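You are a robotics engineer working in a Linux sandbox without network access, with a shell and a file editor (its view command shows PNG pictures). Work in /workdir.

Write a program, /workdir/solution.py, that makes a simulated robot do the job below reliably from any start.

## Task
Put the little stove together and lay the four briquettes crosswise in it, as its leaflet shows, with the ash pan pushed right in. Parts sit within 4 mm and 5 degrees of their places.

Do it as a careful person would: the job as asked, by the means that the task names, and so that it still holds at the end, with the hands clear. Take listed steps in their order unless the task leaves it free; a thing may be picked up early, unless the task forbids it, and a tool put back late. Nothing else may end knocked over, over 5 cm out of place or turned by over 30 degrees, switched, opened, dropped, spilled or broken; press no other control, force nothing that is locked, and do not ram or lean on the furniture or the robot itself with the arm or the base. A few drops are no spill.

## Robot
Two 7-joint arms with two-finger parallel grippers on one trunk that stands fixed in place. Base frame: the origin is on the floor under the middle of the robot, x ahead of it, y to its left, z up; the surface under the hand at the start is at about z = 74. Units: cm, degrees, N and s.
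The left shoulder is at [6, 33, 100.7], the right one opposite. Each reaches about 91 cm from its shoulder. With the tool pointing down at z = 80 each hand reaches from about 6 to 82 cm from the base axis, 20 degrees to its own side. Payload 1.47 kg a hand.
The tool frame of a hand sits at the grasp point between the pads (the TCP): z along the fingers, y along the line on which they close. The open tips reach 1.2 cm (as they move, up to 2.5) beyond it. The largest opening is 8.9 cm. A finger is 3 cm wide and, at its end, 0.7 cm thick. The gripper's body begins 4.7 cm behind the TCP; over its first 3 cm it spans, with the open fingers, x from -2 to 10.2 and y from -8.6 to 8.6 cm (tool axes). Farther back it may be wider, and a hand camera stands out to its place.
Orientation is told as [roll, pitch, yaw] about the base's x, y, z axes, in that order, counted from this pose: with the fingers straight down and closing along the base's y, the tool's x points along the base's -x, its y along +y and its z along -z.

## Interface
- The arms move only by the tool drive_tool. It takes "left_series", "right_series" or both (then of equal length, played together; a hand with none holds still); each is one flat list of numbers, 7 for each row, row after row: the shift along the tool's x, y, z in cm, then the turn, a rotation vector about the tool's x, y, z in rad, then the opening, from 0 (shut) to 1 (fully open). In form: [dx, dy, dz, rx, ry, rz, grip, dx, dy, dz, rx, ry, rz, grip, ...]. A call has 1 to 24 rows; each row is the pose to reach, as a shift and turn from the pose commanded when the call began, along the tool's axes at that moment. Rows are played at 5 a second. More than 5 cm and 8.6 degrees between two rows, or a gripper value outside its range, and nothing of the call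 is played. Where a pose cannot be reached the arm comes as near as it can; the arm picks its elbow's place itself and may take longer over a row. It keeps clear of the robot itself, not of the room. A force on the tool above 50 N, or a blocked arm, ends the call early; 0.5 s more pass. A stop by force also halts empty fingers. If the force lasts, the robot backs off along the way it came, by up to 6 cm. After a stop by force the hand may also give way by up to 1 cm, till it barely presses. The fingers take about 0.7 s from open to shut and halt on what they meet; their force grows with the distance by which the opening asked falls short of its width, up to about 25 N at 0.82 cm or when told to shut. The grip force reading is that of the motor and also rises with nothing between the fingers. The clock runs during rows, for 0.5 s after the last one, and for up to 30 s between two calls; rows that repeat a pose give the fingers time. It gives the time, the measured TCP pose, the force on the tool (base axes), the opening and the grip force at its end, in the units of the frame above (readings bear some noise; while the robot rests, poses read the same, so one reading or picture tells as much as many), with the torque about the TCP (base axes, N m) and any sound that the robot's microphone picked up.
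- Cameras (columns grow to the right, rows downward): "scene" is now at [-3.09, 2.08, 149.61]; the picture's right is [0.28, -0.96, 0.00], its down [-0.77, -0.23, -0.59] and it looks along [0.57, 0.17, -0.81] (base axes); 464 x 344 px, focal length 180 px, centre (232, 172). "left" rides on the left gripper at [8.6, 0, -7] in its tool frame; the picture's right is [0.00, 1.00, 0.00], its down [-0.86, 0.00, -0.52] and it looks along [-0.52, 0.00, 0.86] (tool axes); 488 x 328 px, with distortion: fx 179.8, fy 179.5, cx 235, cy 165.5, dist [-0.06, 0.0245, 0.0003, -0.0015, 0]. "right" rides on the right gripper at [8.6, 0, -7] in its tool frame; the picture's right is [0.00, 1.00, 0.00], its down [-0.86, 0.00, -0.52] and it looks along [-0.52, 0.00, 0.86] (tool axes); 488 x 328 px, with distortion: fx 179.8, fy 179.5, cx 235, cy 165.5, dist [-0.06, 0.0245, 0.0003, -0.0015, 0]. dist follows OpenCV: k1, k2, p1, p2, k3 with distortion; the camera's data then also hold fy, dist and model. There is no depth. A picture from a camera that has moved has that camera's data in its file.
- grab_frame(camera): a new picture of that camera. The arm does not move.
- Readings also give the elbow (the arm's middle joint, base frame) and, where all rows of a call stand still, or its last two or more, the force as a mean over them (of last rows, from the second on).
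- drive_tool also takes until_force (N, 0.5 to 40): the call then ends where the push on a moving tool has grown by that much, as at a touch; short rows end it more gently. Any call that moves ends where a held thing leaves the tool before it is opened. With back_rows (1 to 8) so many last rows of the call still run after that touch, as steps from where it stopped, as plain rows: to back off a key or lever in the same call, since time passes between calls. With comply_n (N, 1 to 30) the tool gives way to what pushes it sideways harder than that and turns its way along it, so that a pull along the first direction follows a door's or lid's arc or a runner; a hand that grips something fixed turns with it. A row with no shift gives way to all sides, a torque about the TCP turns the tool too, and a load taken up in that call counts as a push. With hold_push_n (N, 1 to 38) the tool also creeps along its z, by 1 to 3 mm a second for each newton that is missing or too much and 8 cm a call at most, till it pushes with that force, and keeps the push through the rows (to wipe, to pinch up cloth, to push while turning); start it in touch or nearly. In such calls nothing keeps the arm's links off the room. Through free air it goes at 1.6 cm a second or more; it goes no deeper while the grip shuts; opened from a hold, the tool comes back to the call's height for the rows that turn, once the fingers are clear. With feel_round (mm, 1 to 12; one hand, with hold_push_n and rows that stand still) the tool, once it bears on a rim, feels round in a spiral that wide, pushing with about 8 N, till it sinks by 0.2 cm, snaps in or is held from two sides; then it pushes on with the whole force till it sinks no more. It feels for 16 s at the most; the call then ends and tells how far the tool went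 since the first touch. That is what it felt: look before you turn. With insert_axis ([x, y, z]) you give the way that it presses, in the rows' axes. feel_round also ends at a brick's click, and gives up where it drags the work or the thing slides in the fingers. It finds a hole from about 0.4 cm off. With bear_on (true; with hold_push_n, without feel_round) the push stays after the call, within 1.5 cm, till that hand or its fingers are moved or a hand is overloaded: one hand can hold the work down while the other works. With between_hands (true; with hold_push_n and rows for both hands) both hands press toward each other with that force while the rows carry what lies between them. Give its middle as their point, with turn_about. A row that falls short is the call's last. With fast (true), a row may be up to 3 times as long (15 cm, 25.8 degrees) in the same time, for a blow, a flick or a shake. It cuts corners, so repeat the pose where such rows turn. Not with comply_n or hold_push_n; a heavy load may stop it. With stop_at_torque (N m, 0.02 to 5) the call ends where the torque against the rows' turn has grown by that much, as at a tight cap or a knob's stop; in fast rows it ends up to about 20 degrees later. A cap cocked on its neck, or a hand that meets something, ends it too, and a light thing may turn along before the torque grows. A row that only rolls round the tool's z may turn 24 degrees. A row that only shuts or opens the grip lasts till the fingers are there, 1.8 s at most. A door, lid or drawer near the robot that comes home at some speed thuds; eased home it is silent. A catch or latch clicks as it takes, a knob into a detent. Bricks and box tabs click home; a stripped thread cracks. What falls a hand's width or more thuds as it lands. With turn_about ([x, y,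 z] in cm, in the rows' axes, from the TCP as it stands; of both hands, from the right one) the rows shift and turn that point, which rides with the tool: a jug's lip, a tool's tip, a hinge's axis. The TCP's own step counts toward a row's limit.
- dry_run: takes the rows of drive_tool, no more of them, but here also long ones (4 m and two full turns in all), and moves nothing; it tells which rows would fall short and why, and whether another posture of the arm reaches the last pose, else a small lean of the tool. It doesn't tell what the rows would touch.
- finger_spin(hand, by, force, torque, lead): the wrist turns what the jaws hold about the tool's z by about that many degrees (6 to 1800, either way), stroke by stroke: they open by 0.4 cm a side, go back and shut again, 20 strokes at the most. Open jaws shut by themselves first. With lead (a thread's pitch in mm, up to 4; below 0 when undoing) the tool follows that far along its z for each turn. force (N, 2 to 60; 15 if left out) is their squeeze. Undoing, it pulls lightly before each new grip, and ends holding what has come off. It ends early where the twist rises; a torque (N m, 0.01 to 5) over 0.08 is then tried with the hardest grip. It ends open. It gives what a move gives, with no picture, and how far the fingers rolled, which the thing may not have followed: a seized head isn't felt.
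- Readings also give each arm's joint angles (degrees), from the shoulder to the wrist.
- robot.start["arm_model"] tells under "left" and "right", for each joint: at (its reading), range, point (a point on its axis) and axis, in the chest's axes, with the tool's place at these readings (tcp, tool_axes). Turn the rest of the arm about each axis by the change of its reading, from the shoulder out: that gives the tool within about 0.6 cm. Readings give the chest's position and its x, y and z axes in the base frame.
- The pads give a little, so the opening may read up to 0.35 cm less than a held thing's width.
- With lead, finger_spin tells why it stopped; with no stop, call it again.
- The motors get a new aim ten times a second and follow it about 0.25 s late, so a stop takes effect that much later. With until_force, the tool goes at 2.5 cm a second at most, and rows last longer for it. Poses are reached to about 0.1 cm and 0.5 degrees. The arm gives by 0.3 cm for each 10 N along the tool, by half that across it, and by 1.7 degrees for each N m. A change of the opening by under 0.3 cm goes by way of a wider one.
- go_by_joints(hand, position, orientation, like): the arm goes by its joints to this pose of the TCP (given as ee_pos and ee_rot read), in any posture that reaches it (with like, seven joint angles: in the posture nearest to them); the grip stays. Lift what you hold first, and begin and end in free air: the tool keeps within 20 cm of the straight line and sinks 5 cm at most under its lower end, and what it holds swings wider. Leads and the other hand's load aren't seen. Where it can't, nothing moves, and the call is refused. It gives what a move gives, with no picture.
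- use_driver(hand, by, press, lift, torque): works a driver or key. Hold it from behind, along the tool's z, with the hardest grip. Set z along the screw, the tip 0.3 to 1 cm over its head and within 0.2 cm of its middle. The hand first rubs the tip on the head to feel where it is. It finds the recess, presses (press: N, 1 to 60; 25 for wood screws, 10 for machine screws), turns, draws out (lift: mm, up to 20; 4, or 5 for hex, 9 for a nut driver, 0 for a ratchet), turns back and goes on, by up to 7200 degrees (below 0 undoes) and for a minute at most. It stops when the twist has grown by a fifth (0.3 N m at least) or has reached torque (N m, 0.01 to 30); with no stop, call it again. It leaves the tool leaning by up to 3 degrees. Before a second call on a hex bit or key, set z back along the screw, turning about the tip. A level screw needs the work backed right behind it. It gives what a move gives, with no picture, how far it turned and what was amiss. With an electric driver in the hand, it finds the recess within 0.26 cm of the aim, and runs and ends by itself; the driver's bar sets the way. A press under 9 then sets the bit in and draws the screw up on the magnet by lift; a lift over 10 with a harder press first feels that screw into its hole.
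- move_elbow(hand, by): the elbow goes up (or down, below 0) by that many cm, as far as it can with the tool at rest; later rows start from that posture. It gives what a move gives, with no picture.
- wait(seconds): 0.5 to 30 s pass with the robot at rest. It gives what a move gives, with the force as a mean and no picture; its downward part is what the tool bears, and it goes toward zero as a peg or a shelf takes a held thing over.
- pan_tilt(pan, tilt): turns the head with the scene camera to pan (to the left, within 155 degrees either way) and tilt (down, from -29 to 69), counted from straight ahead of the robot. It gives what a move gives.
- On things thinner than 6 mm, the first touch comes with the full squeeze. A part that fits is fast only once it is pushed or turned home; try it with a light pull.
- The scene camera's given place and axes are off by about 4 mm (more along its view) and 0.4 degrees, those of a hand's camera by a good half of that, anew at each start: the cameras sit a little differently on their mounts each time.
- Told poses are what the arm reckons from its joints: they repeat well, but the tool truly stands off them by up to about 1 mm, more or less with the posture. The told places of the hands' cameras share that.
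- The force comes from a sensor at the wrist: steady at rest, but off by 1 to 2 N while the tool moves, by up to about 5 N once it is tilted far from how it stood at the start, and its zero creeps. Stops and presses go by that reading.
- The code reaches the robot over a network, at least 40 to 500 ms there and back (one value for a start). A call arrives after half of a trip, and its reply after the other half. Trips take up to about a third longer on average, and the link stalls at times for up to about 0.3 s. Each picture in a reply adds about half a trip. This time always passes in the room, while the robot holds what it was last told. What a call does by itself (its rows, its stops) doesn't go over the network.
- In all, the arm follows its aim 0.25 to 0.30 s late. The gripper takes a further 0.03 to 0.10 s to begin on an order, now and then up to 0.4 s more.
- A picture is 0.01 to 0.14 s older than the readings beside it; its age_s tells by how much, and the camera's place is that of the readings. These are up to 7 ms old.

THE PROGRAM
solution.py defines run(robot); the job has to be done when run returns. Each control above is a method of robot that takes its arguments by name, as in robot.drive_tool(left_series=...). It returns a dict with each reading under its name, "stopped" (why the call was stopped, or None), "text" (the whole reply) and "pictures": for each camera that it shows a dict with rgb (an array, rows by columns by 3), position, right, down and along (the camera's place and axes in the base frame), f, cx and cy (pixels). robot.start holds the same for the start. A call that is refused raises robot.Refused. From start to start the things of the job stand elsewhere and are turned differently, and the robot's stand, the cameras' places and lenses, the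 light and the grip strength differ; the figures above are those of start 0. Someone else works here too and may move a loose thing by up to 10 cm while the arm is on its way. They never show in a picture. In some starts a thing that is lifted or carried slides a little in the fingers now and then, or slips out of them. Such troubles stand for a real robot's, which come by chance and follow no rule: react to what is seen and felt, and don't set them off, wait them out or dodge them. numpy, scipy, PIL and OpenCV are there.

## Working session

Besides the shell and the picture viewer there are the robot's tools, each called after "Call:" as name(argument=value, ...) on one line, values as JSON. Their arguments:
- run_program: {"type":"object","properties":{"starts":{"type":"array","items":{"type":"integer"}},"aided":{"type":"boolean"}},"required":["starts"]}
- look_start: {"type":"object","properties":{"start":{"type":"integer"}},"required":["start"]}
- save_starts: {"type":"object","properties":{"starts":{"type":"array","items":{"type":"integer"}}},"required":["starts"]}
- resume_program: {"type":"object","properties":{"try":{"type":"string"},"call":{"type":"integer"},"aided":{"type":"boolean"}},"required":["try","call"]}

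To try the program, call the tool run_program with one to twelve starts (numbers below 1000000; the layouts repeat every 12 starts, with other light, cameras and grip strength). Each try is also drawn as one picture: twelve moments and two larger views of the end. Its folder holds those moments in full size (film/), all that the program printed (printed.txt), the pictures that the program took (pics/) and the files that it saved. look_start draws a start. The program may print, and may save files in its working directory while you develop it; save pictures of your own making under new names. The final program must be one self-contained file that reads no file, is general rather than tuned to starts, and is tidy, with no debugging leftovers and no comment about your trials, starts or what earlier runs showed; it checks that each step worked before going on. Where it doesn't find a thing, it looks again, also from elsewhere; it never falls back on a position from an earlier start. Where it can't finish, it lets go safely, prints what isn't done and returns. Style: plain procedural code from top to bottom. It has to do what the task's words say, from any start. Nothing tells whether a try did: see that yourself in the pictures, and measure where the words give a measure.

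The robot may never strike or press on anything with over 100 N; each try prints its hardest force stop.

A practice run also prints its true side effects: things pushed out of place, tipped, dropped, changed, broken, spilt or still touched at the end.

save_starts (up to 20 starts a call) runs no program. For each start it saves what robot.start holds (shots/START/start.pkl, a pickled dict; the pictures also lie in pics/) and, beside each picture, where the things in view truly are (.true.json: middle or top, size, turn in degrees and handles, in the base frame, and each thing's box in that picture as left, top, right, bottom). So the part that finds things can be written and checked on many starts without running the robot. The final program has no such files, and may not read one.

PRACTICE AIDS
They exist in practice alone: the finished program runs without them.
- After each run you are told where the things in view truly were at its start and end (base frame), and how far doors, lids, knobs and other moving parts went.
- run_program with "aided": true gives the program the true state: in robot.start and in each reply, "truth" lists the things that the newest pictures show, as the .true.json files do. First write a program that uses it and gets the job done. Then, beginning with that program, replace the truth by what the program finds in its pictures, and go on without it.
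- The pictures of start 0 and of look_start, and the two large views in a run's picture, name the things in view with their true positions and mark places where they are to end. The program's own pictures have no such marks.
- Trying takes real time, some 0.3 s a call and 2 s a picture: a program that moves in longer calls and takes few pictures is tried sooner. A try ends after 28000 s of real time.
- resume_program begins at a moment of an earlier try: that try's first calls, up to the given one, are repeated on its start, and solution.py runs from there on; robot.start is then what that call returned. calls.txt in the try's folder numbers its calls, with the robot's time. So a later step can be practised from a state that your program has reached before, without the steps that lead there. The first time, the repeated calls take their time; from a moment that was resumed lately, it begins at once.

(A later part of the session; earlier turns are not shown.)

```bash
cd /workdir && cat src/d_motion.py src/e_plan.py
```

```text
# ---------------------------------------------------------------- arms

SHOULDER = {"left": np.array([6.0, 33.0, 100.7]), "right": np.array([6.0, -33.0, 100.7])}
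SIDE = {"left": 1, "right": -1}


def call(control, **arguments):
    """Uses a control of the robot and keeps its reading."""
    try:
        state["reading"] = getattr(state["robot"], control)(**arguments)
    except state["robot"].Refused as refusal:
        raise Trouble(f"the robot refused a move: {refusal}") from None
    return state["reading"]


def read_tool(hand):
    T = pose(state["reading"][hand + "_ee_pos"])
    T[:3, :3] = Rotation.from_euler("xyz", state["reading"][hand + "_ee_rot"], degrees=True).as_matrix()
    return T @ DOWN


def note_tool(hand, T, trust):
    """Notes where a tool is; a held part goes along.

    The arm rounds its aim, so the aim is tracked apart and follows a close reading only by trust.
    """
    aim = state["aim"][hand]
    distance, angle = gap(aim, T)
    trust = 1 if distance > 0.25 or angle > 0.8 else trust
    state["aim"][hand] = aim @ pose(trust * (inv(aim) @ T)[:3, 3], trust * turn_of(inv(aim) @ T))
    state["tool"][hand] = T
    if hand in state["held"]:
        state["held"][hand]["pose"] = T @ inv(state["held"][hand]["grip"])


def tool_pose(hand):
    return state["tool"][hand]


def opening(hand):
    return state["reading"][hand + "_opening"]


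def upward_force(hand):
    return state["reading"][hand + "_wrist_force"][2]


def bearing(hand, point):
    out = point - SHOULDER[hand]
    return np.degrees(np.arctan2(out[1], out[0]))


def lean_and_yaw(T):
    """Splits a tool's orientation into a yaw followed by a lean about a level axis."""
    axis = np.cross(-UP, T[:3, 2])
    lean = unit(axis) * np.degrees(np.arctan2(norm(axis), -T[2, 2]))
    return lean, yaw_of(pose(turn=-lean) @ T @ DOWN)


def posture(hand, T):
    """With the elbow up: the cm that the arm could still stretch, and the roll of its last joint."""
    out = T[:3, 3] - 24.7 * T[:3, 2] - SHOULDER[hand]
    along = unit(out - T[:3, 2] * (out @ T[:3, 2]))
    return 64.9 - norm(out - 7.6 * along), np.degrees(np.arctan2(along @ T[:3, 1], along @ T[:3, 0]))


def in_reach(hand, T):
    """The pose, leant toward the shoulder as far as the arm needs it."""
    axis = unit(np.cross(T[:3, 3] - SHOULDER[hand], UP))
    for lean in range(0, 50, 2):
        leant = pose(T[:3, 3], lean * axis) @ pose(-T[:3, 3]) @ T
        if posture(hand, leant)[0] > 1.5:
            break
    return leant


def rows_between(hand, A, B, roll, step):
    """Poses from A to B; the tool turns the way round that the last joint allows."""
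    (lean_a, yaw_a), (lean_b, yaw_b) = lean_and_yaw(A), lean_and_yaw(B)
    turn = wrap(yaw_b - yaw_a)
    roll += turn - bearing(hand, B[:3, 3]) + bearing(hand, A[:3, 3])
    extra = -360 * np.sign(roll) * (abs(roll) > 180 and abs(turn) > 15)
    degrees = abs(turn + extra) + norm(lean_b - lean_a)
    count = int(np.ceil(max(norm(B[:3, 3] - A[:3, 3]) / step, degrees / min(8.0, 2.5 * step + 1), 1)))
    rows = [pose(A[:3, 3] + s * (B[:3, 3] - A[:3, 3]), lean_a + s * (lean_b - lean_a))
            @ flat(0, 0, 0, yaw_a + s * (turn + extra)) @ DOWN for s in np.arange(1, count + 1) / count]
    return rows, roll + extra


def move(hand, *poses, step=4.0, width=None, **options):
    """Drives the tool through the poses. Returns why it was stopped, or None."""
    if width is not None:
        state["grip"][hand] = float(np.clip(width / FULL_OPENING, 0, 1))
    rows, at = [], state["aim"][hand]
    roll = SIDE[hand] * state["reading"][hand + "_joint angles"][6]
    for T in poses:
        more, roll = rows_between(hand, at, T, roll, step)
        rows, at = rows + more, T
    for chunk in np.array_split(np.array(rows), int(np.ceil(len(rows) / 24))):
        series = [[*R[:3, 3], *np.radians(turn_of(R)), state["grip"][hand]] for R in inv(state["aim"][hand]) @ chunk]
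        stopped = call("drive_tool", **{hand + "_series": np.ravel(series).tolist()}, **options)["stopped"]
        state["aim"][hand] = chunk[-1]
        note_tool(hand, read_tool(hand), 1 if stopped else 0.1)
        if hand in state["held"] and opening(hand) < state["held"][hand]["hold"].width - 0.45:
            lost = state["held"].pop(hand)
            set_grip(hand, lost["hold"].wide)
            raise Trouble(f"the {lost['kind']} slipped out of the fingers")
        if stopped:
            return stopped
    return None


def set_grip(hand, width):
    state["grip"][hand] = float(np.clip(width / FULL_OPENING, 0, 1))
    call("drive_tool", **{hand + "_series": [0, 0, 0, 0, 0, 0, state["grip"][hand]] * 3})


# ---------------------------------------------------------------- choosing grasps

# A way to hold a part: where the fingertips close on it and at what yaw, its width there, the opening to come
# with, how far the tool may lean along the fingers' faces and across them, and a cost for a second choice.
Hold = collections.namedtuple("Hold", "site yaw width wide lean across cost")
HOLDS = {"pan": [Hold((-2.9, 0, 0.35), 0, 1.5, 4.0, 10, 3, 0)],
         "grate": [Hold((0, 0, 0.7), 0, 0.7, 3.0, 10, 3, 0)],
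         "briquette": [Hold((0, 0, 1.25), 0, 3.5, 4.7, 30, 16, 0)],
         "narrow tile": [Hold((0, 0, 5.7), 0, 1.2, 2.4, 20, 7, 0)],
         "wide tile": [Hold((0, 0, 6.2), 0, 1.2, 2.4, 20, 7, 0)],
         "pot rest": [Hold((0, 2.9, 0.2), 90, 7.4, 8.8, 15, 2, 0), Hold((0, 0, 0.15), 0, 1.8, 3.6, 15, 4, 20)]}
OVERHEAD = 17.5   # height over the bench at which things are carried
PAN_RUN = 14.2    # how far in front of its place the pan starts
TOUCH, FAR = 100, 1000   # the costs of a grasp at which the hand touches something, or is out of reach


def raised(T, height):
    return pose((0, 0, height)) @ T


@functools.cache
def hand_skin(width):
    return np.concatenate([skin(hand_boxes(width), 0.7), skin(WRIST, 2)])


def strain(hand, T):
    """A cost for leaning far, and for being near the end of the arm's reach or of the wrist's roll."""
    (spare, roll), lean = posture(hand, T), np.degrees(np.arccos(min(-T[2, 2], 1)))
    return (2 * max(2.5 - spare, 0) ** 2 + (max(abs(roll) - 130, 0) / 8) ** 2 + abs(roll) / 300
            + (max(lean - 33, 0) / 6) ** 2 + FAR * (spare < 0.3 or lean > 60))


def crowding(T, width, others):
    """A cost for the hand coming close to things."""
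    points = placed(T, hand_skin(width))
    cost = min(np.sum(points[:, 2] - TABLE < at_cells(state["clutter"], points)) / 8, 40)
    cost += TOUCH * ramp(points[:, 2].min(), TABLE, TABLE - 0.3)
    for boxes, P in others:
        local = placed(inv(P), points)
        near = local[((local > boxes[:, 0].min(0) - 1) & (local < boxes[:, 1].max(0) + 1)).all(1)]
        if len(near):
            distance = distance_to(boxes, near).min()
            cost += 8 * max(1 - distance, 0) ** 2 + TOUCH * (distance < 0.03)
    return cost


def way_in(kind, goal, built):
    """The part's poses from over its goal down to it."""
    start = goal @ pose((-PAN_RUN, 0, 0)) if kind == "pan" and built else goal
    top = TABLE + OVERHEAD - goal[2, 3]
    return [raised(start, height) for height in np.linspace(top, 0, 6)] + [goal]


def best_goal(hand, part, hold, grip, goal, built):
    """Of the ways round in which the part may lie at its goal, the one that suits this grip best."""
    options, others = [], things(part)
    for flip in flips(part["kind"]):
        tools = [T @ grip for T in way_in(part["kind"], goal @ flat(0, 0, 0, flip), built)]
        cost = max(strain(hand, T) for T in tools[1:])
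        if cost < FAR:
            cost += max(crowding(T, hold.width + 0.6, others) for T in tools[2:])
        options.append((cost, flip))
    return min(options)


def backed_off(T, distance):
    """The tool's pose, drawn back upward in the plane of its fingers."""
    return pose(distance * unit(UP - T[:3, 1] * T[2, 1])) @ T


def grasps(kind, built):
    """The ways to take a part: a cost, the hold, and the tool's pose on it before and after the fingers shut.

    A briquette that is to be built in is held more squarely, to keep the hand off the one beside it.
    """
    round_part = kind == "briquette"
    for hold, flip, slide in itertools.product(HOLDS[kind], (0, 180), (0, -2, 2) if round_part else (0,)):
        pivot = flat(*((0, 0, 1.75) if round_part else hold.site), hold.yaw)
        for lean in np.arange(-hold.lean, hold.lean + 1, 5.0):
            along = slide + np.clip(-0.04 * lean, -0.8, 0.8)
            back = tip_reach(hold.width) + 1.5 * np.tan(np.radians(abs(lean)))
            square = flat(*hold.site, hold.yaw + flip) @ pose((along, 0, 0), (0, lean, 0)) @ DOWN @ pose((0, 0, -back))
            for across in np.linspace(-0.5, 0.5, 5) if round_part and built else np.linspace(-1, 1, 9):
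                pick = pivot @ pose(turn=(across * hold.across, 0, 0)) @ inv(pivot) @ square
                cost = hold.cost + 6 * (lean / hold.lean) ** 2 + 6 * abs(across) + abs(slide)
                yield cost, hold, pick, pick if round_part else square


def turning_grasps():
    """The ways to take a pot rest that is to be rolled over: by its fins, from all round their tips."""
    hold = HOLDS["pot rest"][0]
    for yaw, roll in itertools.product((90, 270), range(0, 155, 5)):
        grip = pose((0, 2.7, 1.25), (-roll, 0, 0)) @ flat(0, 0, 0, yaw) @ DOWN @ pose((0, 0, -tip_reach(hold.width)))
        yield 0, hold, grip, grip


def best_grasp(part, goal, built):
    """Cost, hand, hold and the two tool poses of the grasp that best brings the part to the goal."""
    others, options = things(part), []
    ways = turning_grasps() if overturned(part) else grasps(part["kind"], built)
    for hand, (cost, hold, pick, grip) in itertools.product(HANDS, ways):
        tools = [backed_off(part["pose"] @ pick, distance) for distance in (0, 2, 4.5)]
        options.append((cost + strain(hand, tools[2]), hand, hold, pick, grip, tools))
    best, placing = (np.inf,), {}
    for cost, hand, hold, pick, grip, tools in sorted(options, key=lambda option: option[0]):
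        if cost > min(best[0], FAR):
            break
        cost += max(crowding(T, hold.wide, others) for T in tools)
        if cost < best[0]:
            if (hand, id(grip)) not in placing:
                placing[hand, id(grip)] = best_goal(hand, part, hold, grip, goal, built)[0]
            best = min(best, (cost + placing[hand, id(grip)], hand, hold, pick, grip), key=lambda option: option[0])
    return best


# ---------------------------------------------------------------- choosing where the frame stands

# Level poses are pairs of complex numbers here: a position and a heading.
POSTS = np.array([7.3 + 6.5j, -7.3 + 6.5j, 7.3 - 6.5j, -7.3 - 6.5j])
REACH = {"pan": 68, "grate": 67, "briquette": 69, "narrow tile": 66, "wide tile": 66, "pot rest": 68}
TRAIL = 14.5   # drawn by a post, the frame follows like a trailer of this length
FIXED = 1 << 20


def level(T):
    return complex(*T[:2, 3]), complex(*T[:2, 0])


def lifted(position, heading):
    return flat(position.real, position.imag, TABLE, np.degrees(np.angle(heading)))


def at_level(grid, points):
    return at_cells(grid, np.stack([points.real, points.imag], -1))


def drawn(position, heading, post, pull):
    """The frame's pose after a post has been drawn by a straight pull."""
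    angle = np.angle(heading * post / pull)
    turned = heading * np.exp(1j * (2 * np.arctan(np.tan(angle / 2) * np.exp(-abs(pull) / TRAIL)) - angle))
    return position + pull + (heading - turned) * post, turned


def frame_outline():
    corners = np.array([8.6 + 7.8j, 8.6 - 7.8j, 6.2 - 7.8j, 6.2 - 11.3j, 0.8 - 11.3j, 0.8 - 12.8j])
    corners = np.concatenate([corners, -corners[::-1].conj()])
    return np.concatenate([np.linspace(a, b, int(abs(b - a) / 1.2) + 1, endpoint=False)
                           for a, b in zip(corners, np.roll(corners, -1))])


def pan_corridor():
    return np.array([x + 1j * y for x in np.linspace(-6.6, 6.6, 11) for y in np.arange(-11.3, -28, -1.2)
                     if y > -23 or abs(x) < 3])


def beyond_reach(position, heading, places):
    """By how many cm the worst of these places lies too far for the hands that can fetch its part."""
    worst = np.zeros(np.shape(position))
    for kind, seat in places:
        spots = np.array([-10.7j, -(10.7 + PAN_RUN) * 1j] if kind == "pan" else [level(seat)[0]])
        spots = np.asarray(position)[..., None] + np.asarray(heading)[..., None] * spots
        for part in (p for p in parts if p["kind"] == kind and not p["built"]):
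            far = {hand: norm((part["pose"][:3, 3] - SHOULDER[hand])[:2]) for hand in HANDS}
            over = [np.maximum(abs(spots - complex(*SHOULDER[hand][:2])) - REACH[kind], 26 - spots.real).max(-1)
                    for hand in HANDS if far[hand] <= max(min(far.values()), 66)]
            worst = np.maximum(worst, np.min(over, axis=0))
    return worst


def obstacle_map():
    """For each bench cell, one bit for each loose part that lies there, and FIXED for the rest."""
    position, heading = level(frame_pose())
    bits = np.where((cv2.dilate(state["clutter"], np.ones((5, 5))) > 0) | (BENCH[..., 0] > SHELF_EDGE), FIXED, 0)
    room = np.full(bits.shape, 9.0)
    for i, part in enumerate(parts):
        if not part["built"]:
            distance = footprint(part["kind"], part["pose"])
            margin = np.clip(at_level(distance, position + heading * frame_outline()).min() - 0.45, 0, 0.9)
            bits |= np.where(distance <= margin, FIXED if "tile" in part["kind"] else 1 << i, 0)
            room = np.minimum(room, distance) if part["kind"] != "pan" else room
    for T in state["rack"]:
        bits |= np.where(footprint("narrow tile", T) <= 0.9, FIXED, 0)
    return bits, room


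def in_pans_way(bits, position, heading):
    pans = sum(1 << i for i, part in enumerate(parts) if part["kind"] == "pan")
    corridor = np.asarray(position)[..., None] + np.asarray(heading)[..., None] * pan_corridor()
    return np.bitwise_or.reduce(at_level(bits, corridor), axis=-1) & ~pans


def plan_frame(needed, later):
    """Up to three pulls that bring the places within reach, and the parts that lie in the way."""
    bits, room = obstacle_map()
    outline, farthest = frame_outline(), max(frame_pose()[0, 3], 60) + 1
    lengths, ways = np.arange(1.5, 25, 1.5), np.exp(1j * np.radians(np.arange(0, 360, 15)))
    shoulders = np.array([complex(*SHOULDER[hand][:2]) for hand in HANDS])

    def judge(position, heading, hit, effort):
        if needed[0][0] == "pan":
            hit = hit | in_pans_way(bits, position, heading)
        space = at_level(room, position[:, None] + heading[:, None] * outline).min(1)
        now, then = (beyond_reach(position, heading, places) for places in (needed, later))
        return (effort + 25 * sum((hit >> i) & 1 for i in range(len(parts))) + 1000 * (hit >= FIXED)
                + 30 * now + np.minimum(3 * then, 15) + 2.5 * np.maximum(5 - space, 0)), hit

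    position, heading = level(frame_pose())
    cost, hit = judge(np.array([position]), np.array([heading]), np.array([0]), 0.0)
    best, beam = (cost[0], hit[0], []), [(position, heading, 0, 0.0, [])]
    for _ in range(3):
        grown = []
        for (position, heading, swept, effort, pulls), post in itertools.product(beam, POSTS):
            pull = ways[abs(np.angle(heading * post / ways)) < np.radians(115), None] * lengths
            to, turned = drawn(position, heading, post, pull)
            touched = np.bitwise_or.reduce(at_level(bits, to[..., None] + turned[..., None] * outline), axis=2)
            touched = np.bitwise_or.accumulate(touched, axis=1) | swept
            hitch = position + heading * post
            far = np.maximum(abs((hitch + pull)[..., None] - shoulders), abs(hitch - shoulders)).min(2)
            keep = (touched < FIXED) & (far < 67) & (to.real < farthest) & (abs(pull) > 2)
            if keep.any():
                pull, to, turned, touched = pull[keep], to[keep], turned[keep], touched[keep]
                spent = effort + 7 + 0.3 * abs(pull)
                cost, hit = judge(to, turned, touched, spent)
                grown += [(cost[i], hit[i], (to[i], turned[i], touched[i], spent[i], pulls + [(post, pull[i])]))
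                          for i in np.argsort(cost)[:40:2]]
        grown.sort(key=lambda option: option[0])
        if grown and grown[0][0] < best[0]:
            best = (*grown[0][:2], grown[0][2][4])
        beam = [option[2] for option in grown[:80:2]]
    if best[1] >= FIXED:
        raise Trouble("there is no room to slide the pan in")
    return best[2], [part for i, part in enumerate(parts) if best[1] >> i & 1]


def free_spots(part, pulls=()):
    """Poses to put a part aside, clear of all else and of where the frame is going; the best first.

    An overturned part is to come nearer, and round toward its feet by as much as the hand can roll it at one go.
    """
    if "tile" in part["kind"]:
        return [T for T in state["rack"] if all(p is part or gap(T, p["pose"])[0] > 1.5 for p in parts)]
    position, heading = level(frame_pose())
    used = [position + heading * frame_outline()]
    for post, pull in pulls:
        way = drawn(position, heading, post, pull * np.linspace(0.1, 1, 10))
        used += [p + h * frame_outline() for p, h in zip(*way)]
        position, heading = drawn(position, heading, post, pull)
    used = np.concatenate(used + [position + heading * pan_corridor()] * (0 in open_steps()))
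    room = cv2.distanceTransform((state["clutter"] == 0).astype(np.uint8), cv2.DIST_L2, 5) * CELL
    room = np.min([room] + [footprint(p["kind"], p["pose"]) for p in parts if p is not part], axis=0)
    body, options = skin(SHAPES[part["kind"]], 1.5), []
    now, facing = level(part["pose"])
    now = 46 + 0.6j * now.imag if overturned(part) else now
    for x, y, turn in itertools.product(range(30, 68, 2), range(-44, 45, 2), (0, 45, 90, 135)):
        T = lifted(complex(x, y), facing * np.exp(1j * np.radians(turn)))
        points = placed(T, body)
        space = at_cells(room, points).min()
        if space > 1.5 and points[:, 0].min() > 26:
            space = min(space, abs((points[::4, 0] + 1j * points[::4, 1])[:, None] - used[::2]).min() - 1)
            options.append((6 * max(6 - space, 0) + 100 * (space < 1) + 0.5 * abs(complex(x, y) - now) + turn / 45, T))
    ways = [S for S in stances(part["kind"]) if S[2, :3] @ part["pose"][2, :3] > -0.3]
    spots = [T for _, T in sorted(options, key=lambda option: option[0])[:400]]
    return [T @ S for S in ways for T in spots[:150]] if overturned(part) else spots
```

```bash
cd /workdir && sed -n 1,330p src/f_job.py
```

```text
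# ---------------------------------------------------------------- getting about

def go(hand, *poses, **options):
    """A move that nothing should stop."""
    stopped = move(hand, *poses, **options)
    if stopped:
        raise Trouble(f"the {hand} hand was stopped: {stopped}")


def aloft(hand, T):
    """The pose, raised until hand and load pass over everything."""
    points = skin(hand_boxes(4.0), 9)
    if hand in state["held"]:
        part = state["held"][hand]
        points = np.concatenate([points, placed(inv(part["grip"]), skin(SHAPES[part["kind"]], 20))])
    for _ in range(3):
        T = raised(T, max(TABLE + OVERHEAD - placed(in_reach(hand, T), points)[:, 2].min(), 0))
    return in_reach(hand, T)


def rise(hand):
    now = state["aim"][hand]
    top = aloft(hand, now)
    steps = [in_reach(hand, raised(now, height)) for height in np.arange(3, top[2, 3] - now[2, 3] - 1, 3)]
    if top[2, 3] > now[2, 3] + 0.5:
        go(hand, *steps, top, step=3.2)


def park(hand):
    """Takes a hand out of the other's way, and its arm back to the elbow-up posture."""
    if hand not in state["parked"]:
        spot, yaw = [36, 55 * SIDE[hand], 106], wrap(180 + 36 * SIDE[hand])
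        rise(hand)
        if hand in state["used"]:
            go(hand, flat(*spot, yaw) @ DOWN, step=4.6)
        call("go_by_joints", hand=hand, position=spot, orientation=[0, 0, yaw], like=[-36, -20, 0, 120, 0, 80, 0])
        state["aim"][hand] = flat(*spot, yaw) @ DOWN
        note_tool(hand, read_tool(hand), 0)
        state["parked"].add(hand)


def travel(hand, T, width=None):
    """Brings the tool over the pose, clear of all that stands on the bench."""
    park(HANDS[1 - HANDS.index(hand)])
    state["parked"].discard(hand)
    state["used"].add(hand)
    rise(hand)
    go(hand, aloft(hand, T), step=3.2 if hand in state["held"] else 4.6, width=width)


def look_at(hand, point, distance, roll, pitch=20):
    T = flat(0, 0, 0, bearing(hand, point) + 180 + roll) @ pose(turn=(0, pitch, 0)) @ DOWN
    T[:3, 3] = point - placed(T, CAMERA[:3, 3] + distance * np.array([-0.34, 0, 0.94]))
    travel(hand, T, None if hand in state["held"] else FULL_OPENING)
    return look(hand)


# ---------------------------------------------------------------- looking round

# Spots on the bench to look at, for the left hand, and the wrist's roll: a first round and a second.
ROUNDS = [[(42, 22, -60), (68, 31, 0), (62, 6, 60)], [(40, 4, 30), (50, 42, 50), (70, 16, -50)]]


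def free_hand_first():
    return sorted(HANDS, key=lambda hand: hand in state["parked"])


def look_at_frame(hand):
    return [look_at(hand, placed(frame_pose(), (0, 0, 6)), 24, roll, pitch)
            for roll, pitch in ((-115, 10), (-60, -10), (0, 15), (60, -10), (115, 10))]


def nearer_hand():
    return min(HANDS, key=lambda hand: norm(frame_pose()[:3, 3] - SHOULDER[hand]) + 8 * (hand in state["parked"]))


def calibrate(views):
    """Measures how the cameras sit on their mounts, from close looks at the frame from all sides."""
    for hand in free_hand_first():
        views = views + look_at_frame(hand)
    for _ in range(2):
        set_frame(fit_frame(frame_pose(), views, on_table(0.2, 1), True)[0])


def survey(closely=False):
    """Finds the frame and the loose parts; with closely it also checks what is in the stove."""
    views, close, found = [], [], False
    state["lost"] = former = [p for p in parts if not p["built"]] + state["lost"]
    for spots in ROUNDS:
        for hand in free_hand_first():
            own = [look_at(hand, np.array([x, SIDE[hand] * y + 3, TABLE]), 36, SIDE[hand] * roll)
                   for x, y, roll in spots]
            if hand not in state["wood"]:
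                learn_wood(hand, own)
            views += own
        first = not parts
        parts[:] = [p for p in parts if p["built"]]
        map_bench(views)
        found = find_frame(views)
        if not found:
            continue
        if first:
            calibrate(views)
        elif closely and not close:
            close = look_at_frame(nearer_hand())
            measure_frame(close)
        for part in still_lost([p for p in former if in_stove(p)]):
            find_again(part, close)
        find_on_bench(views)
        for search in (find_again, find_fallen):
            for part in still_lost(former):
                search(part, views + close)
        map_clutter(views)
        if not missing_kinds():
            break
    if not found:
        raise Trouble("the frame is not in sight")
    state["lost"] = list(still_lost(former))
    if close:
        check_stove(close)


def measure_frame(views):
    F, share = fit_frame(frame_pose(), views, np.array([0.3, 0.3, 0.08, 0.15, 0.15, 1.5]))
    if share < 0.45:
        raise Trouble("the frame is not where it was")
    set_frame(F)


def on_dark(part):
    """Whether the part is a briquette in the stove, where little of its outline shows."""
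    return part["kind"] == "briquette" and in_stove(part)


def least_share(part):
    return 0.25 if on_dark(part) else 0.42


def measure_loose(part, views):
    """Measures a part that lies loose; the last picture alone has to bear it out."""
    spread = on_table(0.1, 1) if on_dark(part) else on_table(0.4, 3)
    about = flat(*part["pose"][:3, 3], yaw_of(part["pose"]))
    T, share = fit(part["kind"], part["pose"], views, spread, things(part), about)
    if min(share, fit(part["kind"], T, views[-1:], on_table(0.03, 0.2), things(part), about)[1]) < least_share(part):
        raise Trouble(f"the {part['kind']} is not where it was")
    part["pose"] = T


def corners(kind):
    return skin(SHAPES[kind], 30)


def apart(kind, A, B):
    """How far a part's corners are apart in two poses."""
    return norm(placed(A, corners(kind)) - placed(B, corners(kind)), axis=1).max()


def measure_held(hand, view, swung=False):
    """Measures how the part sits in the fingers, in which it may have slid or swung."""
    part, tool = state["held"][hand], tool_pose(hand)
    kind, others, start = part["kind"], things(part), tool @ inv(part["taken"])
    if kind == "briquette":
        dark = [(bounds(p["kind"]), p["pose"]) for p in parts if p is not part and LOOKS[p["kind"]][0] == "dark"]
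        view = {**view, "clear": view["clear"] * uncovered(view, dark)}
    T, share = fit(kind, start, [view], np.array([0.25, 0.06, 0.25, 0.5, 0.5, 0.5]), others, about=tool)
    if kind != "briquette" and (swung or share < 0.65 or kind == "pan"):
        wide = fit(kind, start, [view], np.array([0.6, 0.08, 0.6, 0.7, 4, 0.7]), others, about=tool)
        if wide[1] > share + (0 if swung else 0.05):
            T, share = wide
        if share < 0.45:
            raise Trouble(f"the {kind} sits askew in the fingers")
    if gap(T, start)[1] > 2.5:
        part["taken"] = inv(T) @ tool
    elif apart(kind, T, start) > 0.4:
        part["taken"] = pose((inv(T) @ tool)[:3, 3] - part["taken"][:3, 3]) @ part["taken"]
    part.update(pose=T, grip=inv(T) @ tool)


def off_place(part, step):
    """By how many cm and degrees a part is off a place."""
    middle = pose(bounds(part["kind"])[0].mean(0))
    return min((gap(part["pose"] @ middle, frame_pose() @ PLACES[step][1] @ flat(0, 0, 0, flip) @ middle)
                for flip in flips(part["kind"])), key=lambda off: off[1])


def measure_placed(part, views):
    """Measures a part that has been let go in the stove. Returns whether the pictures bear it out."""
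    spread = (0.3, 0.3, 0.2, 1, 1, 2)
    if part["kind"] == "briquette":   # one picture shows little of it but how far it has rolled
        spread = (0.2, 0.25, 0.03, 0.1, 0.3, 3) if len(views) > 1 else (0.01, 0.25, 0.03, 0.1, 0.3, 1)
    T, share = fit(part["kind"], part["pose"], views, np.array(spread), things(part))
    if share > 0.4:
        part["pose"] = T
    return share > 0.4


def sits_right(part, step, slack=1.0):
    distance, angle = off_place(part, step)
    return distance < slack * (0.3 if part["kind"] == "briquette" else 0.35) and angle < slack * 3.3


def check_stove(views, slack=1.3):
    """Counts as loose again what has left its place, and then also the rests that lie over it."""
    built = [(p, LAYERS[p["step"]]) for p in parts[1:] if p["built"]]
    layers = {layer for _, layer in built}
    covered = 5 in layers or any(astray(p) for p in parts)
    for part, layer in built:
        hidden = (layer in (1, 2) or part["kind"] == "narrow tile") and layer + 1 in layers
        if hidden or not part["built"]:
            continue
        seen = measure_placed(part, views)
        if not sits_right(part, part["step"], slack) or not (seen or covered and layer < 5):
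            for loose in [part] + [p for p, above in built if above == 5 and 0 < layer < 5]:
                loose.update(built=False, step=None)


# ---------------------------------------------------------------- taking and putting

# Heights over its place at which a part is lined up, how closely, and how far it then has to drop freely
LEVELS = {"grate": [(9.9, 0.1, 8.7), (1.2, 0.08, 0.8)], "briquette": [(1.2, 0.12, 0.1)],
          "narrow tile": [(9.2, 0.07, 1.8)], "wide tile": [(9.2, 0.07, 1.8)], "pot rest": [(2.1, 0.08, 1.4)]}
NUDGES = [(0, 0), (0, 0), (0.12, 0), (-0.12, 0), (0, 0.12), (0, -0.12), (0.25, 0), (-0.25, 0)]


def release(hand, width):
    """Opens the fingers a little way, gently, and draws them off upward."""
    state["held"].pop(hand, None)
    for play in (0.35, 0.7):
        set_grip(hand, width + play)
    go(hand, backed_off(state["aim"][hand], 4.5), step=1.5)


def way_out(part):
    """The level shift that frees a part to be lifted: out of the frame's mouth, or from under the shelf."""
    body = placed(part["pose"], corners(part["kind"]))
    x, y, z = placed(inv(frame_pose()), body).T
    if part["kind"] == "pan" and abs(x).max() < 9 and y.max() < 7 and z.max() < 5:
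        return -frame_pose()[:3, 1] * max(y.max() + 9, 0)
    return np.array([-1, 0, 0]) * max(body[:, 0].max() + 0.8 - SHELF_EDGE, 0) * (body[:, 2].max() < TABLE + 4.2)


def take(part, hand, hold, pick, grip):
    """Measures a loose part from close by, grips it, checks the grip and lifts it free."""
    kind = part["kind"]
    travel(hand, backed_off(part["pose"] @ pick, 4.5), hold.wide)
    views = [look(hand)]
    measure_loose(part, views)
    go(hand, backed_off(part["pose"] @ pick, 4.5), step=3, until_force=8)
    measure_loose(part, views + [look(hand)])
    unloaded = upward_force(hand)
    stopped = move(hand, backed_off(part["pose"] @ pick, 3.5), part["pose"] @ pick, step=1, until_force=6)
    if stopped and gap(tool_pose(hand), part["pose"] @ pick)[0] > 0.45:
        raise Trouble(f"the fingers met something on their way to the {kind}")
    for _ in range(3):   # fingertips that bear on something jam as they shut
        if upward_force(hand) > unloaded + 0.7:
            go(hand, raised(state["aim"][hand], 0.1))
    set_grip(hand, 0)
    view, tool = look(hand), tool_pose(hand)
    off = inv(part["pose"] @ pick) @ tool
    grip = grip @ pose(off[:3, 3] * (1, 0, 1), turn_of(off) * (0, 1, 0))
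    share = fit(kind, tool @ inv(grip), [view], np.array([0.1, 0.1, 0.1, 1, 0.5, 1]), things(part), about=tool)[1]
    if abs(opening(hand) - hold.width) > 0.45 or share < least_share(part):
        release(hand, max(opening(hand), hold.width))
        raise Trouble(f"the fingers missed the {kind}")
    out = way_out(part)
    part.update(hold=hold, grip=grip, taken=grip, home=None if astray(part) else pose(out) @ part["pose"])
    state["held"][hand] = part
    go(hand, *[pose(shift) @ state["aim"][hand] for shift in (0.4 * UP, out + 0.4 * UP, out + 3 * UP)], step=1)


def misfit(part, goal):
    """How far the part's lower corners are from where they would be at the goal, seen from above."""
    foot = corners(part["kind"])
    foot = foot[foot[:, 2] < 1.2]
    return abs(placed(inv(goal) @ part["pose"], foot) - foot)[:, :2].max()


def line_up(hand, seat, closely, swung=False):
    """Brings the held part to a pose in the frame, measuring both in the same picture."""
    part = state["held"][hand]
    for _ in range(4):
        go(hand, frame_pose() @ seat @ part["grip"], step=1, until_force=6)
        view = look(hand)
        measure_held(hand, view, swung)
        measure_frame([view])
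        if misfit(part, frame_pose() @ seat) < closely:
            break


def sink(hand, goal, force):
    """Lowers the held part straight to the goal's height, or until it bears. Returns the height left."""
    part = state["held"][hand]
    move(hand, raised(state["aim"][hand], goal[2, 3] - part["pose"][2, 3]), step=0.3, until_force=force)
    return part["pose"][2, 3] - goal[2, 3]


def has_swung(hand):
    """Whether the held part has caught at one end and swung round in the fingers."""
    part = state["held"][hand]
    view = look(hand)
    T, share = fit(part["kind"], part["pose"], [view], np.array([0.1, 0.08, 0.1, 0.7, 6, 0.7]), things(part),
                   about=tool_pose(hand) @ pose((0, 0, 1.3)))
    return gap(T, part["pose"])[1] > 3


def lower_in(hand, seat):
    """Lowers the held part into its seat from above; where it catches, it goes up and is lined up anew."""
    part = state["held"][hand]
    kind = part["kind"]
    travel(hand, frame_pose() @ seat @ part["grip"])
    view = look(hand)
    measure_held(hand, view)
    measure_frame([view])
    for height, closely, drop in LEVELS[kind]:
        for attempt, nudge in enumerate(NUDGES):
            line_up(hand, seat @ pose((*nudge, height)), closely, attempt > 0)
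            over = state["aim"][hand]
            short = sink(hand, frame_pose() @ raised(seat, height - drop), 3)
            if short < 0.25 and not ("tile" in kind and has_swung(hand)):
                break
            go(hand, over, step=1)
        else:
            raise Trouble(f"the {kind} catches on its way down")
    if sink(hand, frame_pose() @ raised(seat, -0.4), 3 if kind == "briquette" else 7) > 1.3:
        raise Trouble(f"the {kind} does not go down into its place")


def slide_in(hand, seat):
```

```bash
cd /workdir && sed -n 330,600p src/f_job.py; cat hooks.py drops2.py turntest.py
```

```text
def slide_in(hand, seat):
    """Slides the held pan through the frame's mouth until it stops."""
    part = state["held"][hand]

    def before(distance, aside, height):
        return frame_pose() @ seat @ pose((-distance, aside, height)) @ part["grip"]

    travel(hand, before(PAN_RUN, 0, 0))
    for height in (3, 0.4):
        measure_held(hand, look(hand))
        go(hand, before(PAN_RUN, 0, height), step=1, until_force=6)
    for attempt, aside in enumerate((0, 0, 0.2, -0.2, 0.4, -0.4)):
        measure_held(hand, look(hand), attempt > 0)
        go(hand, before(PAN_RUN, aside, 0.4), step=1)
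        move(hand, before(3, aside, 0.4), step=0.5, until_force=4)
        if gap(part["pose"], frame_pose() @ seat)[0] < 9:
            break
        go(hand, before(PAN_RUN, aside, 0.4), step=1)
    else:
        raise Trouble("the pan catches at the frame's mouth")
    line_up(hand, seat @ pose((-3, 0, 0.3)), 0.2)
    for force in (3, 5):
        move(hand, before(-0.3, 0, 0.1), step=0.2, until_force=force)
        if (inv(frame_pose() @ seat) @ part["pose"])[0, 3] > -0.15:
            break


def push_pan(pan):
    """Pushes the pan right in, with shut fingers against the end of its handle. Returns whether a hand got at it."""
    home, options = frame_pose() @ PLACES[0][1], []
    start = pose((min((inv(home) @ pan["pose"])[0, 3], 0) - 1.5, 0, 0))
    for hand, yaw, lean in itertools.product(HANDS, (90, 270), range(-10, 30, 5)):
        press = pose((-6.1, 0, 1.5), (0, -lean, 0)) @ flat(0, 0, 0, yaw) @ DOWN @ pose((0, 0, -tip_reach(0)))
        tools = [raised(home @ start @ press, 8), home @ start @ press, home @ press]
        cost = max(strain(hand, T) + crowding(T, 0, things(pan)) for T in tools)
        options.append((cost + abs(lean) / 5 + 3 * (hand in state["parked"]), hand, press))
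    cost, hand, press = min(options, key=lambda option: option[0])
    if cost >= TOUCH:
        return False
    travel(hand, home @ start @ press, 0)
    measure_frame([look(hand)])
    home = frame_pose() @ PLACES[0][1]
    go(hand, raised(home @ start @ press, 3), home @ start @ press, step=1.5, until_force=6)
    move(hand, home @ pose((1, 0, 0)) @ press, step=0.2, until_force=3.5)
    reached = (inv(home) @ tool_pose(hand) @ inv(press))[0, 3]
    go(hand, home @ start @ press, raised(home @ start @ press, 5), step=1.5)
    if reached > 0.6:
        raise Trouble("the fingers missed the pan's handle")
    pan["pose"] = home @ pose((min(reached, 0), 0, 0))
    return True


def put_down(hand, spot):
    """Sets the held part down on a spot, and lets it go once it bears."""
    part = state["held"][hand]
    spot = spot @ flat(0, 0, 0, best_goal(hand, part, part["hold"], part["grip"], spot, False)[1])
    travel(hand, spot @ part["grip"])
    go(hand, raised(spot, 3) @ part["grip"], step=2, until_force=8)
    sink(hand, raised(spot, -0.5), 3)
    release(hand, part["hold"].width)


def let_go():
    """Puts what a hand still holds back where it came from, or on a free spot."""
    for hand, part in list(state["held"].items()):
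        go(hand, pose(way_out(part)) @ state["aim"][hand], step=1)
        spots = free_spots(part) if part["home"] is None else [part["home"]]
        spots = (T for T in spots if best_goal(hand, part, part["hold"], part["grip"], T, False)[0] < TOUCH)
        spot = next(spots, part["home"])
        if spot is None:
            raise Trouble(f"there is no room to put the {part['kind']} down")
        put_down(hand, spot)


def set_aside(part, spots):
    """Moves a part to the first of the spots to which a hand brings it freely, or else to the least cramped one."""
    options = []
    for spot in spots[::1 + len(spots) // 24]:
        options.append((best_grasp(part, spot, False), spot))
        if options[-1][0][0] < TOUCH:
            break
    (cost, *grasp), spot = min(options, key=lambda option: option[0][0], default=((FAR,), None))
    if cost >= FAR:
        raise Trouble(f"no hand can move the {part['kind']}")
    take(part, *grasp)
    put_down(grasp[0], spot)


def in_stove(part):
    x, y, _ = placed(inv(frame_pose()) @ part["pose"], skin(SHAPES[part["kind"]], 2)).T
    return bool(((abs(x) < 8) & (abs(y) < 7.2)).any())


def astray(part):
    """Whether a loose part lies in the stove, or on something else than the bench or the rack."""
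    return not part["built"] and (in_stove(part) or part["pose"][2, 3] > TABLE + 1.3 or part["pose"][2, 2] < 0.995)


def leave_in(hand, part, seat):
    """Lets a part go in its place and measures it there. Returns whether the picture bears it out."""
    release(hand, part["hold"].width)
    part["pose"] = frame_pose() @ seat
    view = look(hand)
    measure_frame([view])
    return measure_placed(part, [view])


def centre_briquette(hand, part, goal):
    """Shuts the fingers squarely round a briquette that has rolled aside, which shoves it to its goal."""
    axis, grip = pose((0, 0, 1.75)), part["grip"]
    square = axis @ pose(turn=(-np.degrees(np.arctan(grip[2, 1] / grip[1, 1])), 0, 0)) @ inv(axis) @ grip
    square[1, 3] = 0
    if strain(hand, raised(goal @ square, 4.5)) < FAR:
        grip = square
    halfway = goal @ pose((0, (inv(goal) @ part["pose"])[1, 3] / 2, 0)) @ grip
    go(hand, backed_off(halfway, 4.5), step=1, width=part["hold"].wide)
    go(hand, halfway, goal @ grip, step=1, until_force=6)
    set_grip(hand, 0)


def build_in(step):
    """Fetches a part for this step, puts it in its place, and looks whether it sits right.

    A part that is hard to get at is first brought nearer. A finished layer of briquettes is checked as a whole.
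    """
    kind, seat = PLACES[step]
    loose = [p for p in parts if p["kind"] == kind and not p["built"]]
    if not loose:
        raise Trouble(f"no {kind} is in sight")
    options = [(best_grasp(part, frame_pose() @ seat, True), part) for part in list(filter(astray, loose)) or loose]
    (cost, *grasp), part = min(options, key=lambda option: option[0][0])
    if cost >= (TOUCH if kind == "briquette" and not part.get("fetched") else FAR):
        part["fetched"] = True
        return set_aside(part, [T for T in free_spots(part) if abs(T[1, 3]) < 12 and T[0, 3] < 60])
    hand = grasp[0]
    take(part, *grasp)
    seat = seat @ flat(0, 0, 0, best_goal(hand, part, part["hold"], part["grip"], frame_pose() @ seat, True)[1])
    (slide_in if kind == "pan" else lower_in)(hand, seat)
    seen = leave_in(hand, part, seat)
    if kind == "briquette" and 0.2 < off_place(part, step)[0] < 0.8:
        centre_briquette(hand, part, frame_pose() @ seat)
        seen = leave_in(hand, part, seat)
    if not (seen and count_in(part, step)):
        raise Trouble(f"the {kind} does not sit right")
    if kind == "briquette" and all(LAYERS[other] != LAYERS[step] for other in open_steps()):
        views = look_at_frame(hand)
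        measure_frame(views)
        check_stove(views, 1)


def count_in(part, step):
    """Counts the part as built in if it lies in this place."""
    if part["kind"] == PLACES[step][0] and sits_right(part, step):
        part.update(built=True, step=step)
    return part["built"]


# ---------------------------------------------------------------- moving the frame

POST_WIDTH = 2.6


def pull_frame(post, pull):
    """Takes the frame by a post and draws it over the bench."""
    position, heading = level(frame_pose())
    path = [lifted(*drawn(position, heading, post, pull * s)) for s in np.linspace(0.001, 1, 9)]
    corner, options = np.sign([post.real, post.imag, 1]), []
    for hand, yaw, lean in itertools.product(HANDS, (0, 90, 180, 270), (0, -8, 8)):
        site = corner * ((7.3, 5.7, 9.0) if yaw % 180 else (6.5, 6.5, 9.0))
        grip = pose(site, (0, 0, yaw)) @ pose(turn=(0, lean, 0)) @ DOWN @ pose((0, 0, -tip_reach(POST_WIDTH)))
        askew = abs(np.sin(np.angle(heading * 1j / pull) + np.radians(yaw)))
        cost = max(strain(hand, raised(F @ grip, 4)) for F in path) + 3 * askew + abs(lean) / 2
        options.append((cost + crowding(path[0] @ grip, 5.0, things()), hand, grip))
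    cost, hand, grip = min(options, key=lambda option: option[0])
    if cost >= TOUCH:
        raise Trouble("no hand can take hold of the frame")
    travel(hand, frame_pose() @ grip, 5.0)
    measure_frame([look(hand)])
    go(hand, raised(frame_pose() @ grip, 5), frame_pose() @ grip, step=1, until_force=6)
    set_grip(hand, 0)
    if abs(opening(hand) - POST_WIDTH) > 0.5:
        release(hand, 4.3)
        raise Trouble("the fingers missed the frame")
    position, heading = level(frame_pose())
    path = [lifted(*drawn(position, heading, post, pull * s)) @ grip for s in np.linspace(0, 1, int(abs(pull)) + 2)[1:]]
    move(hand, *path, step=1.3)
    set_frame(lifted(*level(tool_pose(hand) @ inv(grip))))
    state["shaken"] = True
    release(hand, 4.3)


def make_room(step):
    """Sees to it that the hands reach the places to come, and that the pan has a free run."""
    needed = PLACES[step:] if step else PLACES[:1]
    for _ in range(6):
        position, heading = level(frame_pose())
        blocked = step == 0 and in_pans_way(obstacle_map()[0], position, heading)
        if beyond_reach(position, heading, needed) < 1 and not blocked:
            return
        pulls, blockers = plan_frame(needed, PLACES[step:])
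        if blockers:
            set_aside(blockers[0], free_spots(blockers[0], pulls))
        elif pulls:
            pull_frame(*pulls[0])
        else:
            return
        survey()


# ---------------------------------------------------------------- the job

def work_on(step):
    """Does the next thing toward a step. Parts that have gone astray are dealt with first, from the top down."""
    kind = PLACES[step][0]
    strays = sorted(filter(astray, parts),
                    key=lambda p: (p["kind"] != "pan") * placed(p["pose"], core(p["kind"]))[:, 2].mean())
    if strays and any(count_in(strays[0], other) for other in open_steps() if LAYERS[other] == LAYERS[step]):
        return
    if strays and (strays[-1]["kind"] != kind or len(strays) > 1 or overturned(strays[-1])):
        set_aside(strays[-1], free_spots(strays[-1]))
        return survey(closely=True)
    if strays and kind == "pan" and off_place(strays[0], 0)[0] < 8 and push_pan(strays[0]) and count_in(strays[0], 0):
        return
    if not strays and step < 2 and len(open_steps()) == len(PLACES) - step:
        make_room(step)
        if step == 1 and state.pop("shaken", False):
            push_pan(next(p for p in parts if p["step"] == 0))
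    build_in(step)


def withdraw():
    """Empties both hands and parks them. What cannot be put back is lowered until it bears, and let go there."""
    try:
        let_go()
    except Trouble as trouble:
        print(f"Setting down on the spot, as {trouble}.")
        for hand, part in list(state["held"].items()):
            sink(hand, pose((0, 0, TABLE - 0.5)), 3)
            release(hand, part["hold"].width)
    for hand in HANDS:
        park(hand)


def run(robot):
    """Works through the leaflet's steps. After any trouble it frees its hands and takes stock afresh."""
    state.update(robot=robot, reading=robot.start, grip={hand: 1.0 for hand in HANDS}, held={}, parked=set(),
                 used=set(), mount={hand: np.eye(4) for hand in HANDS}, wood={}, rack=[], lost=[])
    state["tool"] = {hand: read_tool(hand) for hand in HANDS}
    state["aim"] = dict(state["tool"])
    parts.clear()
    for attempt in range(14):
        try:
            withdraw()
            survey(closely=attempt > 0)
            for _ in range(3 * len(PLACES)):
                if open_steps():
                    work_on(open_steps()[0])
            check_stove(look_at_frame(nearer_hand()))
            if not open_steps():
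                break
        except Trouble as trouble:
            print(f"Looking again, as {trouble}.")
    try:
        withdraw()
    except Trouble as trouble:
        print(f"The hands are not clear: {trouble}.")
    left = [PLACES[step][0] for step in open_steps()]
    print("Not in place: " + ", ".join(left) if left else "The stove is together.")


# ---- dev hooks
import pickle, time, sys, traceback
np.set_printoptions(precision=2, suppress=True, linewidth=220)
_LOG = open('log.txt', 'w'); _raw = []; _fits = []; _n = [0]; _truth = [None]; _snaps = []
def _p(*a):
    print('%6.1f' % state['reading']['time_s'], *a, file=_LOG, flush=True)
def _from_truth(t):
    n=t['name'];x,y,z=t['centre'];a=t['yaw'];z0=t['foot_top_z'][0]
    if n=='stove frame': return 'frame',flat(x,y,z0,a)@pose((0,1.75,0)),t['tilt']
    if n=='ash pan': return 'pan',flat(x,y,z0,a+90)@pose((-4.1,0,0)),t['tilt']
    if n=='pot rest': return 'pot rest',flat(x,y,z0,a+90)@pose((0,-2.03,0)),t['tilt']
    k={'grate':'grate','test briquette':'briquette','narrow clay tile':'narrow tile','wide clay tile':'wide tile'}.get(n)
    if k: return k,flat(x,y,z0,a),t['tilt']
def _err(kind, T):
    tr = _truth[0]
    if not tr: return ''
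    tr = tr['things'] if isinstance(tr, dict) else tr
    c = [r for r in map(_from_truth, tr) if r and r[0] == kind]
    if not c: return 'no truth'
    _, B, tilt = min(c, key=lambda r: norm(r[1][:3,3]-T[:3,3]))
    D = inv(B) @ T; a = yaw_of(D)
    if kind not in ('frame','pan','pot rest'): a = (a+90) % 180 - 90
    return 'ERR %s %.1f tilt %.1f/%s' % (D[:3,3], a, np.degrees(np.arccos(min(T[2,2],1))), tilt)
_call0 = call
def call(control, **a):
    _n[0] += 1
    r = _call0(control, **a)
    hand = a.get('hand') or ('left' if 'left_series' in a else 'right')
    o = {k: v for k, v in a.items() if 'series' not in k and k not in ('hand','like','orientation')}
    rows = len(a.get(hand+'_series', [])) // 7
    _p('#%d' % _n[0], control[:5], hand[0], rows, o or '', np.array(r[hand+'_ee_pos']), np.round(r[hand+'_ee_rot'],1), 'F', np.round(r[hand+'_wrist_force'],1), 'T', np.round(r[hand+'_torque'],2), 'op', r[hand+'_opening'],
       'J', np.round(r[hand+'_joint angles']).astype(int)[[2,3,6]], r['stopped'] or '', [l for l in r['text'].split('\n') if 'sound' in l.lower() or 'short' in l.lower()] or '')
    return r
def snapshot(hand):
    _n[0] += 1
    r = state['robot'].grab_frame(camera=hand)
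    _truth[0] = r.get('truth')
    _raw.append((hand, r['pictures'][hand], opening(hand), _truth[0]))
    _p('#%d' % _n[0], 'look', hand, 'view', len(_raw) - 1)
    return r['pictures'][hand]
_look0 = look
def look(hand):
    v = _look0(hand); v['id'] = len(_raw) - 1
    return v
_fit0 = fit
def fit(kind, T, views, spread, others=(), about=None, riders=(), calibrate=False):
    mount = dict(state['mount']); t = time.process_time()
    R, share = _fit0(kind, T, views, spread, others, about, riders, calibrate)
    who = sys._getframe(1).f_code.co_name
    if who == 'try_pose': who = sys._getframe(2).f_code.co_name.replace('<genexpr>', 'find_fallen')
    if who == 'fit_frame': who = sys._getframe(2).f_code.co_name
    if who not in ('find_frame', 'find_on_bench'):
        _fits.append(dict(kind=kind, T=T, ids=[v['id'] for v in views], spread=spread, others=list(others), about=about, riders=riders, R=R, share=share, mount=mount, who=who))
        D = inv(T) @ R
        _p('   fit%d' % (len(_fits)-1), who, kind, 'share %.2f' % share, 'moved', D[:3,3], turn_of(D), _err(kind, R), '%.1fs' % (time.process_time()-t))
        if calibrate: _p('   mounts', [np.r_[M[:3,3], turn_of(M)] for M in state['mount'].values()])
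    return R, share
def _wrap(name):
    f = globals()[name]
    def g(*a, **k):
        _p('>>', name, *[x if isinstance(x, (str, int, complex)) else x.get('kind') if isinstance(x, dict) else '' for x in a])
        r = f(*a, **k)
        if name == 'survey':
            _p('   found', r, [(p['kind'][:2], *np.round(p['pose'][:2,3],1).tolist(), round(yaw_of(p['pose']))) for p in parts])
        if name in ('survey', 'build_in'):
            _snaps.append((name, _n[0], {k: (dict(v) if isinstance(v, dict) else v) for k, v in state.items() if k not in ('robot', 'reading', 'held', 'lost')}, [{k: v for k, v in p.items() if k != 'hold'} for p in parts]))
        return r
    globals()[name] = g
for _name in ('survey', 'build_in', 'take', 'line_up', 'release', 'pull_frame', 'set_aside', 'calibrate', 'slide_in', 'lower_in', 'let_go', 'check_stove', 'put_down', 'push_pan', 'find_fallen', 'centre_briquette'):
    if _name in globals(): _wrap(_name)
_misfit0 = misfit
def misfit(part, goal):
    r = _misfit0(part, goal); D = inv(goal) @ part['pose']; _p('   misfit %.2f' % r, D[:3,3], turn_of(D)); return r
_off0 = off_place
def off_place(part, step):
    r = _off0(part, step); _p('   off_place', step, part['kind'], '%.2f %.1f' % r); return r
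_grasp0 = best_grasp
def best_grasp(part, goal, built):
    t = time.process_time(); r = _grasp0(part, goal, built)
    _p('   grasp', part['kind'], part['pose'][:2,3], '%.1f' % r[0], *([r[1], 'lean %.0f' % np.degrees(np.arcsin(r[3][2,0])), 'x %.1f' % r[3][0,3], 'across %.0f' % np.degrees(np.arcsin(r[3][2,1])), 'w %.1f' % r[2].width] if len(r) > 1 else []), '%.1fs' % (time.process_time()-t)); return r
_print0 = print
def print(*a, **k):
    _print0(*a, **k)
    if 'file' not in k: _p('PRINT', *a)
_run0 = run
def run(robot):
    t = time.process_time()
    try:
        _run0(robot)
    except Exception:
        _p(traceback.format_exc()); print(traceback.format_exc().strip().split('\n')[-1])
    _p('cpu', time.process_time() - t)
    _p('calls', _n[0])
    pickle.dump((_raw, _fits, _snaps, state['wood']), open('data.pkl', 'wb'))
_print0 = lambda *a, **k: None if 'file' not in k and 'ooking' in a[0] else __import__('builtins').print(*a, **k)


# ---- dev: deliberate drops during the rise or the carry
_DROPS = {'narrow tile': 1, 'wide tile': 1, 'pot rest': 3}
_travel0 = travel
def travel(hand, T, width=None):
    part = state['held'].get(hand)
    if part and sys._getframe(1).f_code.co_name in ('lower_in', 'slide_in') and _DROPS.get(part['kind'], 0) > 0:
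        _DROPS[part['kind']] -= 1
        rng = np.random.default_rng(int(abs(part['pose'][0, 3]) * 1000))
        u = rng.uniform(0.5, 1.3 if 'tile' in part['kind'] else 2)
        now = state['aim'][hand]
        if u < 1:
            go(hand, in_reach(hand, raised(now, u * (aloft(hand, now)[2, 3] - now[2, 3]))), step=3.2)
        else:
            rise(hand)
            rows = rows_between(hand, state['aim'][hand], aloft(hand, T), SIDE[hand] * state['reading'][hand + '_joint angles'][6], 1.0)[0]
            go(hand, rows[int((u - 1) * (len(rows) - 1))], step=3.2)
        _p('DROP', part['kind'], u, part['pose'][:3, 3], placed(inv(frame_pose()), part['pose'][:3, 3]))
        state['held'].pop(hand); set_grip(hand, part['hold'].wide)
        raise Trouble('dropped')
    _travel0(hand, T, width)


# ---- dev: turn strays only
def _run0(robot):
    state.update(robot=robot, reading=robot.start, grip={hand: 1.0 for hand in HANDS}, held={}, parked=set(),
                 used=set(HANDS), mount={hand: np.eye(4) for hand in HANDS}, wood={}, rack=[], lost=[])
    state["tool"] = {hand: read_tool(hand) for hand in HANDS}
    state["aim"] = dict(state["tool"])
    parts.clear()
    for attempt in range(3):
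        try:
            withdraw(); survey(attempt > 0)
            for _ in range(5):
                print('rests', [(np.round(p['pose'][:3, 3], 1).tolist(), np.round(p['pose'][2, :3], 2).tolist()) for p in parts if p['kind'] == 'pot rest'], missing_kinds())
                if not any(map(astray, parts)): return withdraw()
                work_on(0)
        except Trouble as e:
            print('T', e)
```

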